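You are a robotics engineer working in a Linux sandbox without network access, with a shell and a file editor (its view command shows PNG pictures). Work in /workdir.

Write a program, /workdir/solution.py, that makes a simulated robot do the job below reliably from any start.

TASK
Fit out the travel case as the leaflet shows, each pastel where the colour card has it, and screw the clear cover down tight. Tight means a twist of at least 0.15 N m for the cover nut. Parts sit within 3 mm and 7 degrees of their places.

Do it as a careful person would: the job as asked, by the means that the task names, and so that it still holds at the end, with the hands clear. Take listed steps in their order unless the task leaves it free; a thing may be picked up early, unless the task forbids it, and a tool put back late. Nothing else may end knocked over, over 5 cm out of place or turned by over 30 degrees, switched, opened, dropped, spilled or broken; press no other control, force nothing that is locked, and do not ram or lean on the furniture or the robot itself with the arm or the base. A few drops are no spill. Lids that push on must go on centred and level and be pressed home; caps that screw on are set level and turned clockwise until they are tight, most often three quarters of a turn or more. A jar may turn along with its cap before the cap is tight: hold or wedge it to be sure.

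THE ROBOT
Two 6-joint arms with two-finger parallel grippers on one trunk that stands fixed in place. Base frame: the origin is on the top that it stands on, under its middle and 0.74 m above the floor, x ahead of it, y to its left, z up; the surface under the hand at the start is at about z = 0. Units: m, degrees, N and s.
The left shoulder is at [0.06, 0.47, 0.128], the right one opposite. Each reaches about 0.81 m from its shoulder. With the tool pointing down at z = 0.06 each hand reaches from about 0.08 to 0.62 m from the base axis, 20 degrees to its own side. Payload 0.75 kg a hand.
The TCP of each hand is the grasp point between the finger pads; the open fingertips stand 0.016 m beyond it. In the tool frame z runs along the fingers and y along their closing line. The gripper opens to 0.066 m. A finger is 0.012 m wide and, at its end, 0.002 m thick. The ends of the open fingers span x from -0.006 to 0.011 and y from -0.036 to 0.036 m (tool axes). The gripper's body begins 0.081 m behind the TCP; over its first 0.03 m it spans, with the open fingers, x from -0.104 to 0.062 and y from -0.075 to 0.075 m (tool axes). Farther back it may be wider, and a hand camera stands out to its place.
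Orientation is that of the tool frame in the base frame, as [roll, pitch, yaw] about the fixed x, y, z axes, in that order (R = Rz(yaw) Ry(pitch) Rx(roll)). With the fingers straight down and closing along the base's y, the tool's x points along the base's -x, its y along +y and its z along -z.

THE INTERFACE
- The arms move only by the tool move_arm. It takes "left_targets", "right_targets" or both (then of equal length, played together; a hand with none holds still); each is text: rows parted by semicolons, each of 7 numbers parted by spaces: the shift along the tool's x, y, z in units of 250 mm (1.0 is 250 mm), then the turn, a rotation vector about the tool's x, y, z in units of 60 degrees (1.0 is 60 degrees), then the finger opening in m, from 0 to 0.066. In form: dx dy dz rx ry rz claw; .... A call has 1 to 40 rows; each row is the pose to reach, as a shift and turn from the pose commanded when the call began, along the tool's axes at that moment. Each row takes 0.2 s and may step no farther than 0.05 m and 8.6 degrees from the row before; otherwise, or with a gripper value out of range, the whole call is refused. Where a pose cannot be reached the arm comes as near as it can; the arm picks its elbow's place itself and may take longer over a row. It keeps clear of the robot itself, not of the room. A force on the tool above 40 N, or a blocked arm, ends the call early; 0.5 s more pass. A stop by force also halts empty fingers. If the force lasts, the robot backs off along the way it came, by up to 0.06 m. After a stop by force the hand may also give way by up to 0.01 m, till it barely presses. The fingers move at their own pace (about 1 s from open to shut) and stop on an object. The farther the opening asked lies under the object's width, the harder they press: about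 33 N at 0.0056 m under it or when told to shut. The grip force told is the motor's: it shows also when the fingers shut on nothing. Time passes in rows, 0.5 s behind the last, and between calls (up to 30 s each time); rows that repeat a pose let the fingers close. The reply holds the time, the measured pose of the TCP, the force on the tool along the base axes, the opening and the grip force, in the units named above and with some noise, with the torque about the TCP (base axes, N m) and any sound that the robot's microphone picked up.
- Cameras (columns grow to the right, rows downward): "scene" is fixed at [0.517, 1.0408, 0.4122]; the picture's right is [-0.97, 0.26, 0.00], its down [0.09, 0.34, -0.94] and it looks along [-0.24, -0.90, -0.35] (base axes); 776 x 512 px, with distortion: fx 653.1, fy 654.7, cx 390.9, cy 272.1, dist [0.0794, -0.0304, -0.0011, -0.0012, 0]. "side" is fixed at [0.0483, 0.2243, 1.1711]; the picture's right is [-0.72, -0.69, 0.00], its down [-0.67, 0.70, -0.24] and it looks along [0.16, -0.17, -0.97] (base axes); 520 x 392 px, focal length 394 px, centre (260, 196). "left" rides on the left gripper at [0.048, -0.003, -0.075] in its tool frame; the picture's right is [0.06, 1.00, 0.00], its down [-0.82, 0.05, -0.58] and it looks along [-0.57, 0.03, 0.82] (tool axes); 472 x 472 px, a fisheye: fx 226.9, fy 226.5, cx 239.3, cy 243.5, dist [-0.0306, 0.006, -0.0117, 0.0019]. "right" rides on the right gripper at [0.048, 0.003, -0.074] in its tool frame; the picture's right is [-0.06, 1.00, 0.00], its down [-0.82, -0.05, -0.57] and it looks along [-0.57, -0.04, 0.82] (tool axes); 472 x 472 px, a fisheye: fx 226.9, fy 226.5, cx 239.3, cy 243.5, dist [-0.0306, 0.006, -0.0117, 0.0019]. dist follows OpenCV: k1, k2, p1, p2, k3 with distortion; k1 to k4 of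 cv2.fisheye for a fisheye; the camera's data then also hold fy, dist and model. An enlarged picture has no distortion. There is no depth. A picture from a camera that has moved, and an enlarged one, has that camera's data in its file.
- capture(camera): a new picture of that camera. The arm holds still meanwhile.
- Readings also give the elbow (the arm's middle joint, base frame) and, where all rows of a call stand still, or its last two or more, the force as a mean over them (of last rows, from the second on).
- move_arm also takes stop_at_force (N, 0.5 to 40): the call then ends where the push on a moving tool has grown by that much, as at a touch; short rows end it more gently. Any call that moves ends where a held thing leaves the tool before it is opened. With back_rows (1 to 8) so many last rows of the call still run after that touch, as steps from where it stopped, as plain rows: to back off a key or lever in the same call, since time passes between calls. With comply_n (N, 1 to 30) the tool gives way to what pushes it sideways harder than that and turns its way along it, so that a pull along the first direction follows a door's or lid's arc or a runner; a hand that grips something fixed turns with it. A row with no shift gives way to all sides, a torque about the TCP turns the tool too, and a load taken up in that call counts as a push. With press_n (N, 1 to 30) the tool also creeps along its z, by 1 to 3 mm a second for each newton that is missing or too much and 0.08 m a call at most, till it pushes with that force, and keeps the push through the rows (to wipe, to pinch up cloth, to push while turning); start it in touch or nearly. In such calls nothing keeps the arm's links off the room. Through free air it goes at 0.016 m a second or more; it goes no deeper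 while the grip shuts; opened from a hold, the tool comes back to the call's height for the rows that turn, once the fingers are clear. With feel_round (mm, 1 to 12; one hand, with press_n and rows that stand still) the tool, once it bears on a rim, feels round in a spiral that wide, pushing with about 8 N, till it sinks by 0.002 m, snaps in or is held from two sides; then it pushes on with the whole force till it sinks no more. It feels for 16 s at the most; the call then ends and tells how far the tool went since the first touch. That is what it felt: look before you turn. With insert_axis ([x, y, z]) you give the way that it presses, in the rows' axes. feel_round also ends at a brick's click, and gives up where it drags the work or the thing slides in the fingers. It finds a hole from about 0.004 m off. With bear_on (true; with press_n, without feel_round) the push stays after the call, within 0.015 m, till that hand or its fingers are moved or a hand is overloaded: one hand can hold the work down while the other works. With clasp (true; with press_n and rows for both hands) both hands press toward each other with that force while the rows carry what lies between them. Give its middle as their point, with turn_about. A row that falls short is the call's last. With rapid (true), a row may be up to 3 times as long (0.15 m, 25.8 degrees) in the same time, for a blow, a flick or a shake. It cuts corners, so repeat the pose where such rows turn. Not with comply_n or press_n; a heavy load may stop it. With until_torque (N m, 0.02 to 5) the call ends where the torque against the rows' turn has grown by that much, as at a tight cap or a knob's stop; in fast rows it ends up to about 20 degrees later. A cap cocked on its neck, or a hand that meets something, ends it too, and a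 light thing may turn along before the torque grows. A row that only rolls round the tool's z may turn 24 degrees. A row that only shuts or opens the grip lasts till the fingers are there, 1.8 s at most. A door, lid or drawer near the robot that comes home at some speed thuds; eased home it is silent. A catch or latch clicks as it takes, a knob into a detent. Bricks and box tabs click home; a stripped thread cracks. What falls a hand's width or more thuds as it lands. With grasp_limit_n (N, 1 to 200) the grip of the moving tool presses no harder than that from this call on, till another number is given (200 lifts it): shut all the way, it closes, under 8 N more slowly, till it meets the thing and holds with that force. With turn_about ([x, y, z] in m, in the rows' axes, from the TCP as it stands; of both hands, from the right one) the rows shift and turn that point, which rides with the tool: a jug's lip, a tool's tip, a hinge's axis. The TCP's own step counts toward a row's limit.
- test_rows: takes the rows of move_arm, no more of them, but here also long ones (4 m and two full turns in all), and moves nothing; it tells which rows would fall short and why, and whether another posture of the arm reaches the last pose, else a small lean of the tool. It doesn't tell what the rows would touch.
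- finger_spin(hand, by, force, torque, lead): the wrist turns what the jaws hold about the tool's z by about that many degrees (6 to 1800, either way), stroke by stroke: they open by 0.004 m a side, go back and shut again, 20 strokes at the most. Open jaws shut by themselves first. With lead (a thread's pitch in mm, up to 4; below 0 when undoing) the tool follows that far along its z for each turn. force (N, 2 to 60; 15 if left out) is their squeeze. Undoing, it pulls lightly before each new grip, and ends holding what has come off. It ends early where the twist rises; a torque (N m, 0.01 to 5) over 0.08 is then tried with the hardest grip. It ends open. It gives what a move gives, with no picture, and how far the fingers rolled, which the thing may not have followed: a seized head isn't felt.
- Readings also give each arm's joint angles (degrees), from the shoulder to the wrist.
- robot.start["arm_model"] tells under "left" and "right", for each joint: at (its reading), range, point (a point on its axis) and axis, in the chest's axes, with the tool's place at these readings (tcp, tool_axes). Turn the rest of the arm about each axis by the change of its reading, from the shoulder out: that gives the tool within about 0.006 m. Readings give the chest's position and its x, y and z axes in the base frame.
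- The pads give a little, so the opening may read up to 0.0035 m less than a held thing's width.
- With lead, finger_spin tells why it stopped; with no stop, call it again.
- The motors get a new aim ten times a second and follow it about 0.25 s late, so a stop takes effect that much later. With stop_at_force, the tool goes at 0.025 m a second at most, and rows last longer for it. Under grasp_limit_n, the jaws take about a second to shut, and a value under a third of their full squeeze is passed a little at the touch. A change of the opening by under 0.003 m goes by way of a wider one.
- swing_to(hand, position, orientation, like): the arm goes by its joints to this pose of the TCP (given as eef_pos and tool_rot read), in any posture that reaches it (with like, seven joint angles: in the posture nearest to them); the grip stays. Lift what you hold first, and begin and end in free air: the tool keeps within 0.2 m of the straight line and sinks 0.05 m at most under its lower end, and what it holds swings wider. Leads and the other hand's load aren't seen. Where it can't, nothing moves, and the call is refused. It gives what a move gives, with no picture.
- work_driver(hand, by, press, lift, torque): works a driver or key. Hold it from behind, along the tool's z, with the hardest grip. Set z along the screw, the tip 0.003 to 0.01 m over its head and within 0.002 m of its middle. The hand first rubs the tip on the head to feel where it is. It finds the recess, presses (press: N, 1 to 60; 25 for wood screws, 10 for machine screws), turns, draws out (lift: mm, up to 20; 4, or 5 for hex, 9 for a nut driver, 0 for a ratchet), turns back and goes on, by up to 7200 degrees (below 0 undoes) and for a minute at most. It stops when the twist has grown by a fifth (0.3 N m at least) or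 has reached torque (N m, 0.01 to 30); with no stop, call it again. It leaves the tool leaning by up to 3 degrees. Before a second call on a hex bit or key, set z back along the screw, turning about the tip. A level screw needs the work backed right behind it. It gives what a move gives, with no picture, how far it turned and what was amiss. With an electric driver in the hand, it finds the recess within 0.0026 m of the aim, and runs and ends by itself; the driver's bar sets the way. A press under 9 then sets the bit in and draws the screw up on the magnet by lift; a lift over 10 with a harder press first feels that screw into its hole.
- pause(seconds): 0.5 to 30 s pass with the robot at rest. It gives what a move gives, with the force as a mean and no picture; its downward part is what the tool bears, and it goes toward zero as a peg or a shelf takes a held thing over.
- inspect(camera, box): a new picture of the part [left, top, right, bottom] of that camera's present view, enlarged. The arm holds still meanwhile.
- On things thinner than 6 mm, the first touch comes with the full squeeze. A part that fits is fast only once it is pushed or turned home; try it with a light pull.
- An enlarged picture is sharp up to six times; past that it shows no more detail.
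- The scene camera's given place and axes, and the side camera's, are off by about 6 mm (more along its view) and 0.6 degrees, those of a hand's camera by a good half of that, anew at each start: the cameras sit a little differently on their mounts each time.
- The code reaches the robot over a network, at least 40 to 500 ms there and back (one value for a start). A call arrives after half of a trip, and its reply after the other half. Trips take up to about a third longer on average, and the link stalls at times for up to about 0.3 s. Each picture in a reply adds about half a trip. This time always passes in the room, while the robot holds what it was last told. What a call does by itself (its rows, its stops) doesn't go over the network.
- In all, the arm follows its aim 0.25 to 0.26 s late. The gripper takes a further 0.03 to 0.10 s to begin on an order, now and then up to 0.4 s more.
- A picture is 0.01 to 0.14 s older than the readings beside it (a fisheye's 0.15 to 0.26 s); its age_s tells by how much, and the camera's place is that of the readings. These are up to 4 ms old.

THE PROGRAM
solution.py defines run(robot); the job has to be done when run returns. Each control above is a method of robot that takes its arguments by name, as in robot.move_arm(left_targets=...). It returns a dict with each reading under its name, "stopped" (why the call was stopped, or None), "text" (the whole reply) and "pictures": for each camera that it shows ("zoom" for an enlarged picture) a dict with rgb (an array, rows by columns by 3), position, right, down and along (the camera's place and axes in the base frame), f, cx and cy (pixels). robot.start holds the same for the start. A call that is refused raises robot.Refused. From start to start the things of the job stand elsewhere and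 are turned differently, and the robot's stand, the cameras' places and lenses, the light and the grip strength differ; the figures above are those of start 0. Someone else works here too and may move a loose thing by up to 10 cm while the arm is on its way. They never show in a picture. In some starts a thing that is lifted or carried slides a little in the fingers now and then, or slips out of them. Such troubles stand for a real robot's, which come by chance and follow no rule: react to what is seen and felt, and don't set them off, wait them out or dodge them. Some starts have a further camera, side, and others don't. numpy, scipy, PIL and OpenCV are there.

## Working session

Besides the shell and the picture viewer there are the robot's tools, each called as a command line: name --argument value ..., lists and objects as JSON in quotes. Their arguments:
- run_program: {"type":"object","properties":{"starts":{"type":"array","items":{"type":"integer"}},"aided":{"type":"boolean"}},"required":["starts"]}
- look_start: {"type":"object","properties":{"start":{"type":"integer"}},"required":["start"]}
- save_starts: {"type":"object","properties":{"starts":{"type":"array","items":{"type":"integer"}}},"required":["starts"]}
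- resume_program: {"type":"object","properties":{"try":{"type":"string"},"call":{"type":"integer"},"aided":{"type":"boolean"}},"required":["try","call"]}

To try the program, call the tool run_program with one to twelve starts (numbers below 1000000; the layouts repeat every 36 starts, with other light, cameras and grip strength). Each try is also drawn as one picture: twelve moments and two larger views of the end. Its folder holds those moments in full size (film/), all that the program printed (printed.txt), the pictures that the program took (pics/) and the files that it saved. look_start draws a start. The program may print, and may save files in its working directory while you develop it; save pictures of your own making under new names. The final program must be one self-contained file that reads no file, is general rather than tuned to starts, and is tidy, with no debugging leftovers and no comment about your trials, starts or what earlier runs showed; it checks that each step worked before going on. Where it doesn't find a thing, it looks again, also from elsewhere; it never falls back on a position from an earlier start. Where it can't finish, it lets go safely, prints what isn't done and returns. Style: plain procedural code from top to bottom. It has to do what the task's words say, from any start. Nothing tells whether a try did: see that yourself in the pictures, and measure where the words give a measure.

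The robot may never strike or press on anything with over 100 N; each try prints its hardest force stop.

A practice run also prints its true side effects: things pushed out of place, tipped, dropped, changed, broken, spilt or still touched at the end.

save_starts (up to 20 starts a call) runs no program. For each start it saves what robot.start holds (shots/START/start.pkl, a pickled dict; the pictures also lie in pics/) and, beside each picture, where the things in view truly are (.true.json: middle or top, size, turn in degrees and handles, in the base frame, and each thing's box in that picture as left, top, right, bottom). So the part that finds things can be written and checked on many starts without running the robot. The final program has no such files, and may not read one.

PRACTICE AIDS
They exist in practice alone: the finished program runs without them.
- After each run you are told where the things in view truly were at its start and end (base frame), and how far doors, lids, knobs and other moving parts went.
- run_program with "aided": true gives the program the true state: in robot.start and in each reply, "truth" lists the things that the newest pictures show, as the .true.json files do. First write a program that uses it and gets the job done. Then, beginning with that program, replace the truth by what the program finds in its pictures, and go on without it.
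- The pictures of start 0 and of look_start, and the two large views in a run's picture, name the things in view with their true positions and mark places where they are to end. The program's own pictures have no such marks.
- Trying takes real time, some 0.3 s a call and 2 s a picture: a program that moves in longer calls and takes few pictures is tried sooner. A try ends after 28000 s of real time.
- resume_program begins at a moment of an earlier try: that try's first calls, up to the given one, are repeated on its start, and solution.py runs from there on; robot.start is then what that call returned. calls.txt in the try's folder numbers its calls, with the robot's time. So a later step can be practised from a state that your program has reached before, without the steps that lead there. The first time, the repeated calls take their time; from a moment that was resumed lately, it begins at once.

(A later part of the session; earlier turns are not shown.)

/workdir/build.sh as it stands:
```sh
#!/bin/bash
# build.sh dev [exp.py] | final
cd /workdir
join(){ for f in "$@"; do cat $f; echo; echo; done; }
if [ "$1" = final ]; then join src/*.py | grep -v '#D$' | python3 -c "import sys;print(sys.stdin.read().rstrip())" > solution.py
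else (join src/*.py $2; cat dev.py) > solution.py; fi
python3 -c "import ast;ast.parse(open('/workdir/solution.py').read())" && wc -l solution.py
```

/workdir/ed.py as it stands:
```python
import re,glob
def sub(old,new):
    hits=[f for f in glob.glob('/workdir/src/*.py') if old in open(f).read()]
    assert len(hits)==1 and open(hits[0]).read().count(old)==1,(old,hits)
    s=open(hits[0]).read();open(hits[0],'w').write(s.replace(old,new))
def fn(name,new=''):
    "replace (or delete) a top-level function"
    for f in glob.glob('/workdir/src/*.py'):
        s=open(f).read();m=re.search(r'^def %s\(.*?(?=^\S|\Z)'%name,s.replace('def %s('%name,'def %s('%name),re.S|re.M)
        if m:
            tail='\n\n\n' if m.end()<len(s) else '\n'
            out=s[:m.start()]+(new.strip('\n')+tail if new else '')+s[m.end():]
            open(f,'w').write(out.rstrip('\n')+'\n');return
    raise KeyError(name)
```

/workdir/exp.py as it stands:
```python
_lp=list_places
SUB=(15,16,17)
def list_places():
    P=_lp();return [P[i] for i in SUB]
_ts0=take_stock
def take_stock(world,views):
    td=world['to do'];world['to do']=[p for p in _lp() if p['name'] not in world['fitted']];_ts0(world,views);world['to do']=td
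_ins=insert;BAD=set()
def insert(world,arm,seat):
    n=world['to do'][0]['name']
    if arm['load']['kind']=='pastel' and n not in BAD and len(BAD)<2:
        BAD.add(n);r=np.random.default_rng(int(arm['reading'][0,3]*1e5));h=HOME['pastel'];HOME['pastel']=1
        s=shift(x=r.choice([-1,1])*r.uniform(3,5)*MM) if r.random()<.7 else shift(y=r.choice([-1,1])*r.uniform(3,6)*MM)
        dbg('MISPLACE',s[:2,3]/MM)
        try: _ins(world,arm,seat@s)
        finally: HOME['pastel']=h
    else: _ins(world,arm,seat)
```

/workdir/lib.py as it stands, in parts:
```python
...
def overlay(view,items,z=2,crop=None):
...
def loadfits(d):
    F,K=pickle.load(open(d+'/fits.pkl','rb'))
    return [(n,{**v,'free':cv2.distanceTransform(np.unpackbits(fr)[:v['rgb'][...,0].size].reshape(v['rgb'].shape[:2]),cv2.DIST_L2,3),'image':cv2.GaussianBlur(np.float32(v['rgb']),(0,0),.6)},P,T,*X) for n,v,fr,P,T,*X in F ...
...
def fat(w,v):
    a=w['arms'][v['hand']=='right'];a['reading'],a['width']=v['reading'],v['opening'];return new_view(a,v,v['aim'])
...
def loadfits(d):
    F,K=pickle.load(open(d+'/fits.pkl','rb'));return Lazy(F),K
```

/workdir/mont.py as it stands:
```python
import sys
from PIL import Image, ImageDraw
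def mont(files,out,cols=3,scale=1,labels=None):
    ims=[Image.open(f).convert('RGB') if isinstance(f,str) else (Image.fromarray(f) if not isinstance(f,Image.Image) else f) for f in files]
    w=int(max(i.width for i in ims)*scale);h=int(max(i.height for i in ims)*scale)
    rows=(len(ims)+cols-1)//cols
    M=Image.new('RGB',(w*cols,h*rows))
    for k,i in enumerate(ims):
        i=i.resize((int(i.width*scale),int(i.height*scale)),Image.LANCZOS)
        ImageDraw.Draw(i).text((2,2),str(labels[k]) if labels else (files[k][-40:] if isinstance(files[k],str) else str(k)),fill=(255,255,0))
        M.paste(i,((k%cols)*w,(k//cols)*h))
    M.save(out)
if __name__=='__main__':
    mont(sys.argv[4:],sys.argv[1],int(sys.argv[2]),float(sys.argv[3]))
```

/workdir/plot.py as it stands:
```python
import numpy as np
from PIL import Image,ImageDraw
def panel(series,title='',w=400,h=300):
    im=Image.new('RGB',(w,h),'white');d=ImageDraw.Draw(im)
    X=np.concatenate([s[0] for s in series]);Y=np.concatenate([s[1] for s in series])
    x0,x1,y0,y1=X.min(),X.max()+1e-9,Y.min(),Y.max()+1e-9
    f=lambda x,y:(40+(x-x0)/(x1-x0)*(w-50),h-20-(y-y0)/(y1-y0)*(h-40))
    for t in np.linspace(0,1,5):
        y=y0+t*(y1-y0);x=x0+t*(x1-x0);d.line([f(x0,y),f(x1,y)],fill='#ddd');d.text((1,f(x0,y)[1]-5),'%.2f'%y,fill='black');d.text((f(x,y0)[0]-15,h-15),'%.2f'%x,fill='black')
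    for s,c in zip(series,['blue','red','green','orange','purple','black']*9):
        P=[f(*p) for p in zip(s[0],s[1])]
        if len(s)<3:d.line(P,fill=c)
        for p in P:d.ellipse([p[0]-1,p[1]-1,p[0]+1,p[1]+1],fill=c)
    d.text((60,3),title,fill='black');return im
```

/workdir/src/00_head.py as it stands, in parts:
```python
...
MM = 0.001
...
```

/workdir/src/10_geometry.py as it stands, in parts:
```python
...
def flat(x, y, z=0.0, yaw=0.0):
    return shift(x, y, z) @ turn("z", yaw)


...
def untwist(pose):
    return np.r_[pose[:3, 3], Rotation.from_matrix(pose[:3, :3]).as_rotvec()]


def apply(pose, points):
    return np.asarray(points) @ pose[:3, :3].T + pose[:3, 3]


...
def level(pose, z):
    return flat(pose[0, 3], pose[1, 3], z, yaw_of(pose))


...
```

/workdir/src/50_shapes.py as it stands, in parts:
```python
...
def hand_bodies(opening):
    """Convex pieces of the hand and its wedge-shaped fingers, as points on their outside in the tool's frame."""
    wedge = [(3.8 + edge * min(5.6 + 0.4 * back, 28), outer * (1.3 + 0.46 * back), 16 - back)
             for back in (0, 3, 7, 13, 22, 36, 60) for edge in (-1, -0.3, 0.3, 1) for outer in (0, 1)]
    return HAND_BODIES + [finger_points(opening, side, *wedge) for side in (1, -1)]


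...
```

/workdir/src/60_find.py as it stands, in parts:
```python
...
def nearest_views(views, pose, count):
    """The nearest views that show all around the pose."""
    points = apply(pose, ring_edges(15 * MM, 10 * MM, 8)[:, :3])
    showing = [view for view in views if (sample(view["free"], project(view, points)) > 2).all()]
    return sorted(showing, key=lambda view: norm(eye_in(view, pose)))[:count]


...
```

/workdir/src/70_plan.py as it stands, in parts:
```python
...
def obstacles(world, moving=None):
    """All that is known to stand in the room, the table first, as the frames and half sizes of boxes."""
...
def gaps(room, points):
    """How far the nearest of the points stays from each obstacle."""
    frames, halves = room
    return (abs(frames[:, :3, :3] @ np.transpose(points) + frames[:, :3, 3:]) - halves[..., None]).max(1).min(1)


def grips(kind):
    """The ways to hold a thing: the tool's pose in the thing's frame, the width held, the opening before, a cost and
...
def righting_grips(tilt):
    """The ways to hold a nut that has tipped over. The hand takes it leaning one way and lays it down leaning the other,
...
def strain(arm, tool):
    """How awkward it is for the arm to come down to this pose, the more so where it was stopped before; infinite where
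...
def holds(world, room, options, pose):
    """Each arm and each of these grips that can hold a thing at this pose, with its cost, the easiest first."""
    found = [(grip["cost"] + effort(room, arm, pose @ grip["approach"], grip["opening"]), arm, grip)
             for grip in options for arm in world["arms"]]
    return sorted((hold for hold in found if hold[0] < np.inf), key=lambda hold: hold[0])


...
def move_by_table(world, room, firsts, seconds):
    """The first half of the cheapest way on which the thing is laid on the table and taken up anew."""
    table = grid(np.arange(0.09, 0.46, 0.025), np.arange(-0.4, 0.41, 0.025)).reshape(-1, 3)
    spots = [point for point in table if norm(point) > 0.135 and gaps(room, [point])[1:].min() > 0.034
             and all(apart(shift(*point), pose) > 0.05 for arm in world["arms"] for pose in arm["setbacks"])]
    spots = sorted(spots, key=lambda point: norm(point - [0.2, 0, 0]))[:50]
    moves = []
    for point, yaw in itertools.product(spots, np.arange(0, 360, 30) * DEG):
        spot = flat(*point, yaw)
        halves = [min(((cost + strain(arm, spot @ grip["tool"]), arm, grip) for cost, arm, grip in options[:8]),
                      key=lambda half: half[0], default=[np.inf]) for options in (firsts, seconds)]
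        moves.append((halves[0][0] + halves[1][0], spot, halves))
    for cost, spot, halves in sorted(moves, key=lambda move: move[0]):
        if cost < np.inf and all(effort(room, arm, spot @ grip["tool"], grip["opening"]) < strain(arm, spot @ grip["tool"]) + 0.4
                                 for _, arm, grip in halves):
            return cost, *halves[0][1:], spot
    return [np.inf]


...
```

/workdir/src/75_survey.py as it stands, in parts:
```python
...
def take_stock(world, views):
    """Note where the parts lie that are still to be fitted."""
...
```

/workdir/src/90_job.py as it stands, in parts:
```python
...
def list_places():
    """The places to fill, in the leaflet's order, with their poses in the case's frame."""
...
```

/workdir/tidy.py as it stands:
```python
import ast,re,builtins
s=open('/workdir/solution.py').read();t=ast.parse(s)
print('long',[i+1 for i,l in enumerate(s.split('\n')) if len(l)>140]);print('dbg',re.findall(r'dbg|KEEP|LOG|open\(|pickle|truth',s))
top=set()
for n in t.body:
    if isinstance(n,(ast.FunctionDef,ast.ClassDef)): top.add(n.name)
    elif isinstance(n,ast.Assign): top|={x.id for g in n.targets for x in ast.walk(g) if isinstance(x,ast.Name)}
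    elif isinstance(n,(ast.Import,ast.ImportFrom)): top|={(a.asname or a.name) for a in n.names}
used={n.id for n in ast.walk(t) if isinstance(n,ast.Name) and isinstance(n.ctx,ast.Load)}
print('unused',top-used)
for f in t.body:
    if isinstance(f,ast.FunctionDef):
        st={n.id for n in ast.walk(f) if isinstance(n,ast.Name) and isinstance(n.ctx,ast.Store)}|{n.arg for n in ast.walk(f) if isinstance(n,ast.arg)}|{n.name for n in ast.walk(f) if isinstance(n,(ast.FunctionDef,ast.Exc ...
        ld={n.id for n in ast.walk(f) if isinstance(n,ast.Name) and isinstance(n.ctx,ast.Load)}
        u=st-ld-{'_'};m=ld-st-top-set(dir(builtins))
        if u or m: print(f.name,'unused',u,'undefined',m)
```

View /workdir/o.png

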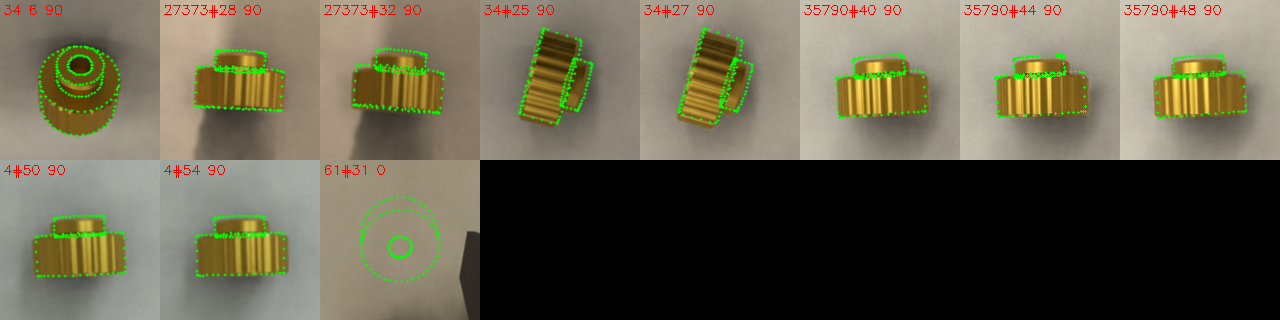

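```bash
cd /workdir && cat src/75_survey.py; cat > t76.py <<'E'
from lib import *
T=[]
for s,k in((29,1),(9,3)):
    F,K=loadfits('runs/045_start%d'%s);w,V=K['stock'][k]
    for t in w['loose']:
        if t['kind']!='nut': continue
        room=obstacles(w,t);print(s,t['pose'][:3,3]/MM,t['evidence'],len(holds(w,room,grips('nut'),t['pose'])),np.sort(gaps(room,[apply(t['pose'],[0,0,.008])]))[:4]/MM)
        vs=nearest_views([fat(w,v) for v in V],t['pose'],2)
        for v in vs: T.append(overlay(v,[],3,(t['pose'][:3,3],300)))
F,K=loadfits('runs/045_start27373')
for i in range(len(F)):
    if F.F[i][0][:4]=='lie ' and 29<i<42:
        n,v,P,pose,ex=F[i];print(i,n);T.append(overlay(v,[P],2,(P.mean(0),300)))
while len(T)%5: T.append(T[0]*0)
cv2.imwrite('o.png',np.vstack([np.hstack(T[i:i+5]) for i in range(0,len(T),5)])[...,::-1])
E
python3 t76.py
```

```text
# ---------------------------------------------------------------- looking the table over

LOOKOUTS = ((0.49, 0.40, 0.25, 0, 10), (0.45, 0.17, 0.28, 0, 30), (0.43, 0.12, 0.22, 0, 0), (0.26, 0.06, 0.2, -60, 0),
            (0.09, 0.13, 0.2, -80, 0), (0.14, 0.22, 0.2, -70, -15), (0.28, 0.26, 0.2, -20, -10), (0.33, 0.45, 0.23, 0, -10))
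LOOKOUT_CHANGES = ((0, 0, 0, 0, 0), (0, 0.04, 0, 15, 0), (0, 0.04, 0.01, -15, -5), (0, 0.07, 0.02, 0, 0))


def look_around(world, change):
    """Views of the whole table from high above, by one hand after the other."""
    views = []
    for arm in world["arms"]:
        park(arm)
    for arm in world["arms"]:
        arm["opening"] = OPEN
        for x, y, z, yaw, lean in np.add(LOOKOUTS, change):
            follow(arm, way_through(arm, [tool_of(arm), down(x, y * arm["side"], z, yaw * arm["side"] * DEG, lean * DEG)]))
            views.append(look(arm))
    return views


def survey(world, views):
    """Find the fixtures and calibrate the arms. Gives the views with their cameras placed anew."""
    world.pop("rack", None)
    for arm in world["arms"]:
        calibrate_mount(arm, [view for view in views if view["arm"] is arm])
    for view in map(posed, views):
        score, pose = rough_case(view)
        seen = sight_case(world, view, pose, spread(10, 2), (16, 6)) if score > 0.45 else None
        if seen is not None:
            world["case"] = seen
    if "case" not in world:
        raise Trouble("the case is not in sight")
    calibrate(world)
    views = [posed(view) for view in views]
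    world["boards"] = find_boards(views)
    world["colours"] = read_card(views, world["boards"][0][0])
    world["rack"] = find_rack(world, views)
    world["tray"] = find_tray(world, views)
    world["loose"] = [{"kind": "divider", "pose": world["rack"] @ shift(0, y, RACK_FLOOR)} for y in ROW_X]
    for arm in world["arms"]:
        for x, y, z, yaw, lean in ((-0.06, 0.06, 0.12, 0, 0), (0, 0.05, 0.11, -90, 15), (0, 0.13, 0.1, -170, 0)):
            travel(world, arm, within_reach(arm, world["case"] @ down(x, y * arm["side"], z, yaw * arm["side"] * DEG, lean * DEG)))
            sight_case(world, look(arm), world["case"], spread(3, 0.7), (6,))
    calibrate(world)
    return [posed(view) for view in views]


def misses(world, thing):
    """How often a hand has come to the thing's spot in vain."""
    return sum(apart(thing["pose"], pose) < 10 * MM for pose in world["vacant"])


def share_out(world, things):
    """Pair the pastels among the things with the open pockets by their colours. Those seen clearly count most."""
    pastels, pockets = ([entry for entry in entries if entry["kind"] == "pastel"] for entries in (things, world["to do"]))
    unlike = unlikeness([pastel["colour"] for pastel in pastels], [world["colours"][pocket["field"]] for pocket in pockets])
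    merit = np.minimum([pastel["evidence"] for pastel in pastels], 1.3)[:, None] * np.maximum(0.35 - unlike, 0)
    return [(pastels[i], pockets[j]) for i, j in zip(*linear_sum_assignment(-merit)) if unlike[i, j] < 0.3]


def take_stock(world, views):
    """Note where the parts lie that are still to be fitted."""
    world["loose"] = [thing for thing in world["loose"]
                      if (thing["kind"] == "divider" or in_case(world, thing["pose"])) and misses(world, thing) < 4]
    wanted = [place["kind"] for place in world["to do"]]
    for thing in world["loose"]:
        wanted.remove(thing["kind"])
    found = [thing for kind in sorted(set(wanted) - {"divider"}) for thing in find_loose(world, views, kind)]
    for thing in found:
        thing["evidence"] -= 0.25 * misses(world, thing)
    paired = [id(pastel) for pastel, _ in share_out(world, found)]
    for thing in sorted(found, key=lambda thing: -thing["evidence"] - 0.3 * (id(thing) in paired)):
        if thing["kind"] in wanted and all(apart(thing["pose"], other["pose"]) > 17 * MM for other in world["loose"]):
            if thing["kind"] == "cover":
                thing["pose"] = cover_around(nearest_views(views, thing["pose"], 6), thing["pose"])
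            wanted.remove(thing["kind"])
            world["loose"].append(thing)
    world["stock taken"] = True
    dbg("STOCK missing", wanted, [(t["kind"], round(float(t["evidence"]), 2)) for t in world["loose"][-3:] if "evidence" in t], len(found))  #D


def get_bearings(world):
    """Find the fixtures and the parts, if need be by looking again from elsewhere."""
    for change in LOOKOUT_CHANGES:
        try:
            take_stock(world, survey(world, look_around(world, change)))
            return
        except Trouble as trouble:
            reason = trouble
    raise Stuck(reason)


def choices(world, place):
    """The loose things that belong at the place."""
    if place["kind"] == "pastel":
        return [thing for thing, pocket in share_out(world, world["loose"]) if pocket is place]
    return [thing for thing in world["loose"] if thing["kind"] == place["kind"]]
29 [525.29 -16.86  -1.71] 1.6365399 22 [ 6.29 40.5  53.75 53.75]
29 [171.61 244.14  -0.61] 1.7520258 83 [ 7.39 82.91 82.91 96.02]
9 [487.25 -13.88  -0.57] 1.9105631 32 [ 7.43 40.85 42.25 70.38]
30 lie 0 [100, 16, 8, 14]
32 lie 180 [18, 24, 18, 100]
34 lie 180 [51, 19, 3, 100]
36 lie 180 [40, 17, 2, 100]
38 lie 0 [100, 33, 4, 95]
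40 lie 180 [34, 39, 20, 100]
```

View /workdir/o.png

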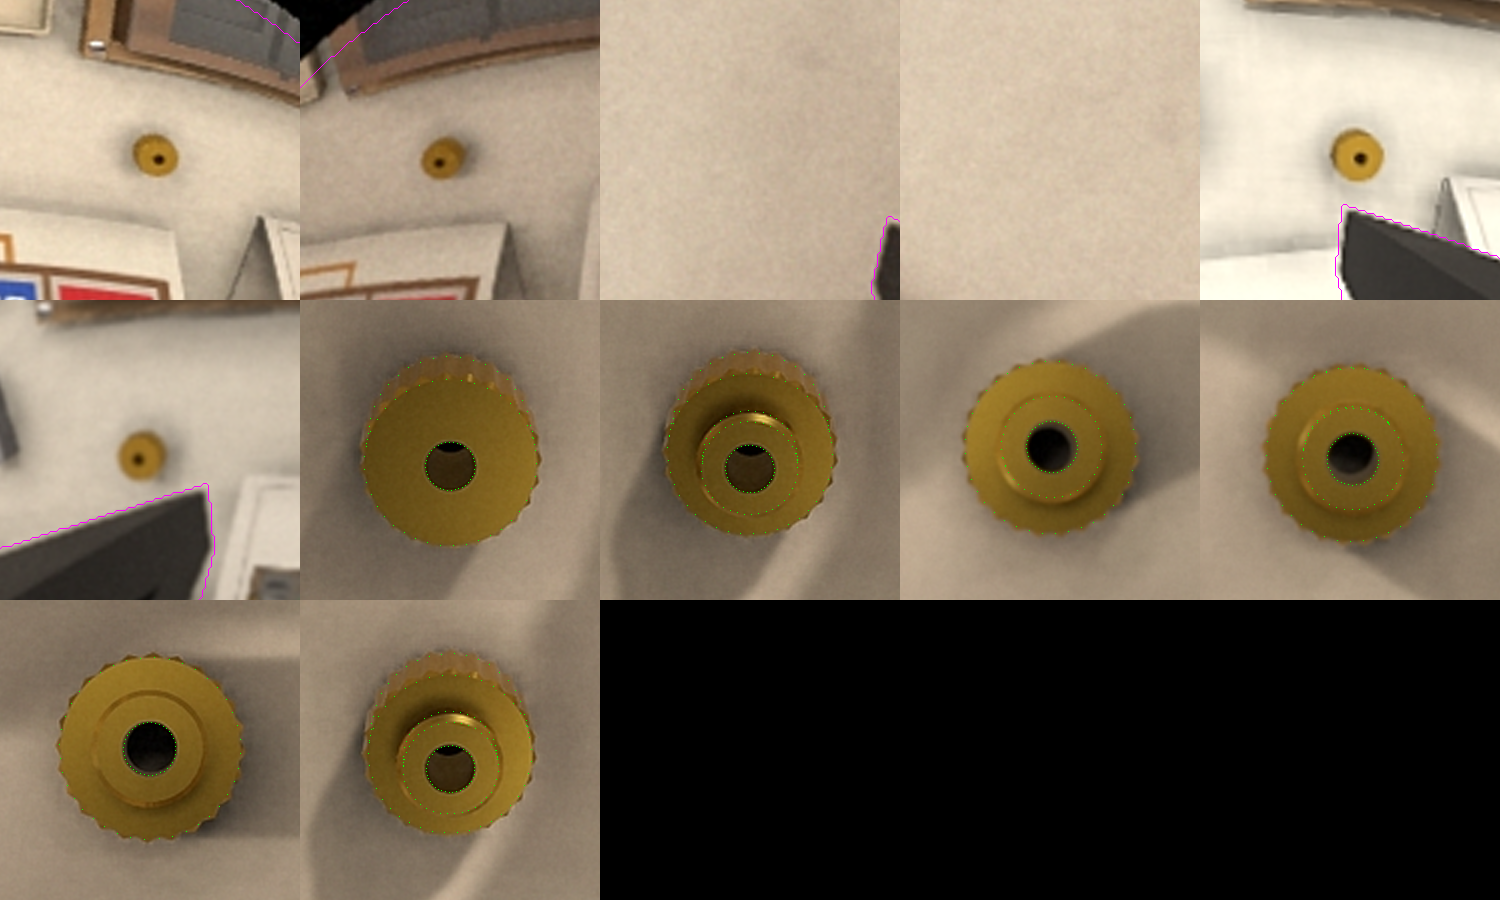

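```bash
cd /workdir && cat > t76.py <<'E'
from lib import *
T=[]
for s,k in((29,1),(9,2),(9,3)):
    F,K=loadfits('runs/045_start%d'%s);w,V=K['stock'][k];V=[fat(w,v) for v in V];w['to do']=[p for p in w['to do'] if p['kind']!='pastel'];take_stock(w,V)
    for t in w['loose']:
        if t['kind']!='nut': continue
        room=obstacles(w,t);H=holds(w,room,grips('nut'),t['pose']);print(s,t['pose'][:3,3]/MM,t['evidence'],len(H),np.sort(gaps(room,[apply(t['pose'],[0,0,.008])]))[:4]/MM,[(round(c,1),a['name'][0],round(g['cost'],1)) for c,a,g in H[:9]])
        vs=nearest_views(V,t['pose'],2)
        for v in vs: T.append(overlay(v,[],3,(t['pose'][:3,3],300)))
while len(T)%4: T.append(T[0]*0)
cv2.imwrite('o.png',np.vstack([np.hstack(T[i:i+4]) for i in range(0,len(T),4)])[...,::-1])
E
python3 t76.py;  grep -a 'PLAN\|STOCK' runs/045_start9/dbg.txt | cut -c1-150;grep -a 'STOCK' runs/045_start29/dbg.txt | cut -c1-150 | head -4
```

```text
29 [525.02 -16.77  -1.46] 1.4171728 21 [ 6.54 40.87 53.48 53.48] [(np.float64(4.1), 'r', np.float64(1.9)), (np.float64(4.2), 'r', np.float64(1.9)), (np.float64(5.1), 'r', np.float64(4.4)), (np.float64(5.1), 'r', np.float64(4.4)), (np.float64(5.3), 'r', np.float64(0.5)), (np.float64(5.4), 'r', np.float64(0.5)), (np.float64(6.0), 'l', np.float64(4.4)), (np.float64(6.6), 'r', np.float64(4.4)), (np.float64(6.8), 'r', np.float64(1.1))]
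29 [144.71 378.24   0.08] 0.76835096 0 [-3.92  8.08 24.92 27.71] []
9 [487.25 -13.88  -0.57] 1.9105631 32 [ 7.43 40.85 42.25 70.38] [(np.float64(1.3), 'r', np.float64(0.5)), (np.float64(1.4), 'r', np.float64(0.5)), (np.float64(2.1), 'r', np.float64(0.5)), (np.float64(2.3), 'l', np.float64(0.5)), (np.float64(2.6), 'r', np.float64(0.5)), (np.float64(2.8), 'r', np.float64(1.9)), (np.float64(2.8), 'r', np.float64(1.9)), (np.float64(3.4), 'r', np.float64(1.9)), (np.float64(3.5), 'r', np.float64(1.1))]
9 [486.74 -13.79  -0.11] 1.9885168 32 [ 7.89 41.52 42.18 69.87] [(np.float64(1.2), 'r', np.float64(0.5)), (np.float64(1.3), 'r', np.float64(0.5)), (np.float64(1.8), 'l', np.float64(1.1)), (np.float64(1.8), 'r', np.float64(1.1)), (np.float64(1.8), 'r', np.float64(1.1)), (np.float64(1.9), 'l', np.float64(1.1)), (np.float64(2.1), 'l', np.float64(0.5)), (np.float64(2.2), 'r', np.float64(0.5)), (np.float64(2.2), 'r', np.float64(1.1))]
47 STOCK missing [] [('nut', 1.92), ('cover', 1.9), ('pastel', 1.57)] 21
47 PLAN the cover 0.1 inf
81 PLAN nut 1 0.2 inf
131 STOCK missing [] [('nut', 2.04), ('pastel', 1.73), ('pastel', 1.61)] 18
131 PLAN nut 1 0.3 inf
213 PLAN nut 2 inf 1.7
263 STOCK missing [] [('pastel', 1.81), ('nut', 1.91), ('pastel', 1.49)] 19
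263 PLAN nut 2 inf inf
295 STOCK missing [] [('pastel', 1.76), ('nut', 1.99), ('pastel', 1.55)] 18
295 PLAN nut 2 inf inf
327 STOCK missing [] [('pastel', 1.77), ('nut', 1.92), ('pastel', 1.5)] 18
327 PLAN nut 2 inf inf
359 STOCK missing [] [('pastel', 1.6), ('nut', 1.89), ('pastel', 1.5)] 17
359 PLAN nut 2 inf inf
391 STOCK missing [] [('nut', 1.98), ('pastel', 1.66), ('pastel', 1.63)] 17
391 PLAN nut 2 inf inf
423 STOCK missing [] [('pastel', 1.74), ('nut', 1.97), ('pastel', 1.54)] 18
423 PLAN nut 2 inf 3.0
445 PLAN nut 2 0.3 inf
47 STOCK missing [] [('pastel', 1.65), ('cover', 1.85), ('nut', 1.64)] 23
135 STOCK missing [] [('pastel', 1.71), ('nut', 1.42), ('nut', 0.77)] 18
167 STOCK missing [] [('pastel', 1.68), ('nut', 1.57), ('nut', 0.82)] 17
199 STOCK missing [] [('pastel', 1.67), ('nut', 1.56), ('nut', 0.88)] 17
```

View /workdir/o.png

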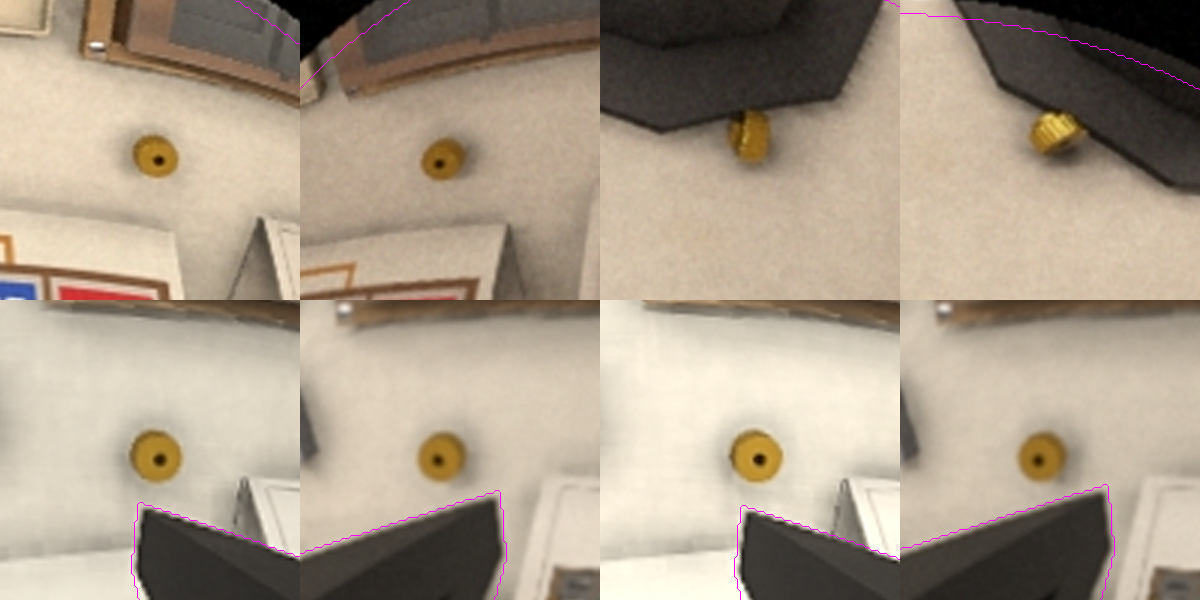

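```bash
cd /workdir && cat > t77.py <<'E'
from lib import *
F,K=loadfits('runs/045_start9');w,V=K['stock'][3];del F,K
t=[t for t in w['loose'] if t['kind']=='nut'][0];pl=list_places()[-1];room=obstacles(w,t)
goal=w['case']@pl['seat'];firsts=holds(w,room,grips('nut'),t['pose']);seconds=[h for h in holds(w,room,grips('nut'),goal) if h[2]['fits']]
print(len(firsts),len(seconds),[len(a['setbacks']) for a in w['arms']],move_by_table(w,room,firsts,seconds)[0])
spot=flat(.2,.25,0,0)
for c,a,g in firsts[:8]+seconds[:3]:
    G=gaps(room,apply(spot@g['tool'],np.concatenate(hand_bodies(g['opening']))));print(round(c,1),a['name'],round(g['cost'],1),G[0]/MM,G[1:].min()/MM)
print(w['case'],untwist(inv(level(w['case'],0))@w['case'])*U)
E
python3 t77.py; sed -n 48,95p src/55_calibration.py
```

```text
32 11 [1, 0] inf
1.3 right 0.5 2.700323455362457 25.420629492021973
1.4 right 0.5 2.700323455362457 25.420629492021973
2.1 right 0.5 2.700323455362457 22.32671836928112
2.3 left 0.5 2.700323455362457 35.06564027714307
2.6 right 0.5 2.700323455362457 33.88345580304619
2.8 right 1.9 5.299676544637544 27.514679538080554
2.8 right 1.9 5.299676544637544 28.263732929120362
3.4 right 1.9 5.299676544637544 24.203520829040613
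0.0 right 0.0 4.000000000000001 27.68320836644901
0.0 right 0.0 4.000000000000001 30.000000000000007
0.0 right 0.0 4.000000000000001 28.991542718465144
[[ 1.    0.01  0.    0.34]
 [-0.01  1.    0.    0.1 ]
 [ 0.    0.    1.    0.  ]
 [ 0.    0.    0.    1.  ]] [0. 0. 0. 0. 0. 0.]

def rough_case(view):
    """How well, and at which pose, the view shows something as dark and as large as the case."""
    step = 5 * MM
    xs, ys = np.arange(0, 0.75, step), np.arange(-0.5, 0.6, step)
    image, seen = from_above(view, xs, ys, 20 * MM)
    blue, seen = image[..., 2], np.float32(seen)
    dark = np.float32(np.clip(5 - 9 * blue / np.percentile(blue[seen > 0], 60), -1, 1)) * seen
    grid = np.stack(np.meshgrid(*[np.arange(-40, 41) * step] * 2, [0], indexing="ij"), -1)[:, :, 0]
    found = []
    for yaw in np.arange(-30, 31, 3) * DEG:
        outside = (abs(apply(turn("z", -yaw), grid)) - [0.074, 0.153, 1]).max(2)
        template = np.float32((outside < 0.025) * np.where(outside < 0, 1, -1.5))
        score = cv2.filter2D(dark, -1, template, borderType=cv2.BORDER_CONSTANT) / abs(template).sum()
        i, j = np.unravel_index(score.argmax(), score.shape)
        found.append((score[i, j], flat(xs[i], ys[j], 0, yaw)))
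    return max(found, key=lambda entry: entry[0])


def sight_case(world, view, expected, doubt, searches):
    """The pose at which the view shows the case, or None. A sighting is kept for the calibration."""
    fit = fit_pose([view], case_shape(world), expected, doubt, searches)
    dbg_fit("case", [view], case_shape(world), fit, expected)  #D
    if fit["count"] < 250 or fit["share"] < 0.68:
        return None
    weight = np.linalg.cholesky(inv(16 * fit["covariance"] + np.diag(spread(0.3, 0.06) ** 2))).T
    view["arm"]["sightings"].append((view["reading"], inv(view["camera"] @ inv(view["aim"])) @ fit["pose"], weight))
    return fit["pose"]


def calibrate(world):
    """Fit the errors of both arms and the pose of the case to all sightings."""
    arms = world["arms"]
    usual = np.r_[np.array([0.7, 0.7, 0.7, 1.5, 1.5, 3, 0, 0.4, 0.6, 0, 0.5, 0]) * DEG, spread(0.7, 0)[:3], spread([0.25, 0.15, 0.4], 0.25)]

    def misfit(values):
        world["case"] = flat(values[0], values[1], 0, values[2])
        parts = [values[3:]]
        for arm, errors in zip(arms, values[3:].reshape(2, -1)):
            arm["errors"] = errors * usual
            parts += [weight @ untwist(inv(world["case"]) @ true_pose(arm, reading) @ camera_mount(arm) @ seen)
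                      for reading, seen, weight in arm["sightings"]]
        return np.concatenate(parts)

    first = np.r_[world["case"][:2, 3], yaw_of(world["case"]), np.ravel([arm["errors"] / (usual + 1e-12) for arm in arms])]
    misfit(least_squares(misfit, first, loss="soft_l1", f_scale=2, x_scale="jac", max_nfev=30, ftol=1e-4).x)
```

```bash
cd /workdir && python3 - <<'E'
from ed import *
fn('effort','''def hand_gaps(room, tool, opening):
    return gaps(room, apply(tool, np.concatenate(hand_bodies(opening))))


def effort(room, arm, tool, opening):
    """The cost of having the tool at this pose, with the fingers so wide."""
    cost = strain(arm, tool)
    if cost == np.inf:
        return cost
    return cost + np.interp(hand_gaps(room, tool, opening).min() / MM, (-1, 0, 2, 6), (20, 8, 0.6, 0), left=np.inf)
''')
sub('''        if cost < np.inf and all(effort(room, arm, spot @ grip["tool"], grip["opening"]) < strain(arm, spot @ grip["tool"]) + 0.4
                                 for _, arm, grip in halves):''','''        if cost < np.inf and all(hand_gaps(room, spot @ grip["tool"], grip["opening"])[1:].min() > 3.4 * MM for *_, grip in halves):''')
E
python3 t77.py | head -1; cat > t78.py <<'E'
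from lib import *
for t in (46,90,180):
    print(t,[tuple(round(float(apply(g[k],np.concatenate(hand_bodies(g['opening'])))[:,2].min()/MM),1) for k in('approach','tool')) for g in righting_grips(t)[:10]])
print([round(float(apply(g['tool'],np.concatenate(hand_bodies(g['opening'])))[:,2].min()/MM),1) for g in grips('nut')[:8]])
E
python3 t78.py
```

```text
32 11 [1, 0] 1.3160188512841398
46 [(4.9, 5.4), (5.0, 4.9), (5.4, 4.1), (5.2, 4.5), (6.0, 6.0), (7.7, 7.7), (6.0, 6.0), (6.0, 6.0), (7.7, 7.7), (6.0, 6.0)]
90 [(4.6, 4.6), (4.7, 4.4), (5.1, 4.1), (4.9, 4.2), (5.7, 5.7), (7.4, 7.4), (5.7, 5.7), (5.7, 5.7), (7.4, 7.4), (5.7, 5.7)]
180 [(2.7, 7.2), (2.8, 7.0), (3.2, 6.7), (3.0, 6.8), (3.8, 3.8), (5.5, 5.5), (3.8, 3.8), (3.8, 3.8), (5.5, 5.5), (3.8, 3.8)]
[5.9, 5.3, 4.7, 4.0, 3.3, 2.7, 2.1, 1.6]
```

```bash
cd /workdir && ./build.sh final && python3 tidy.py; cp -r src old/src_run046; cp solution.py old/solution_run046.py; df -h . | tail -1
```

```text
1655 solution.py
long []
dbg []
unused {'run'}
calibrate_mount unused {'eye'} undefined set()
find_boards unused {'eye'} undefined set()
/dev/vda        252G   32G   50G  40% /
```

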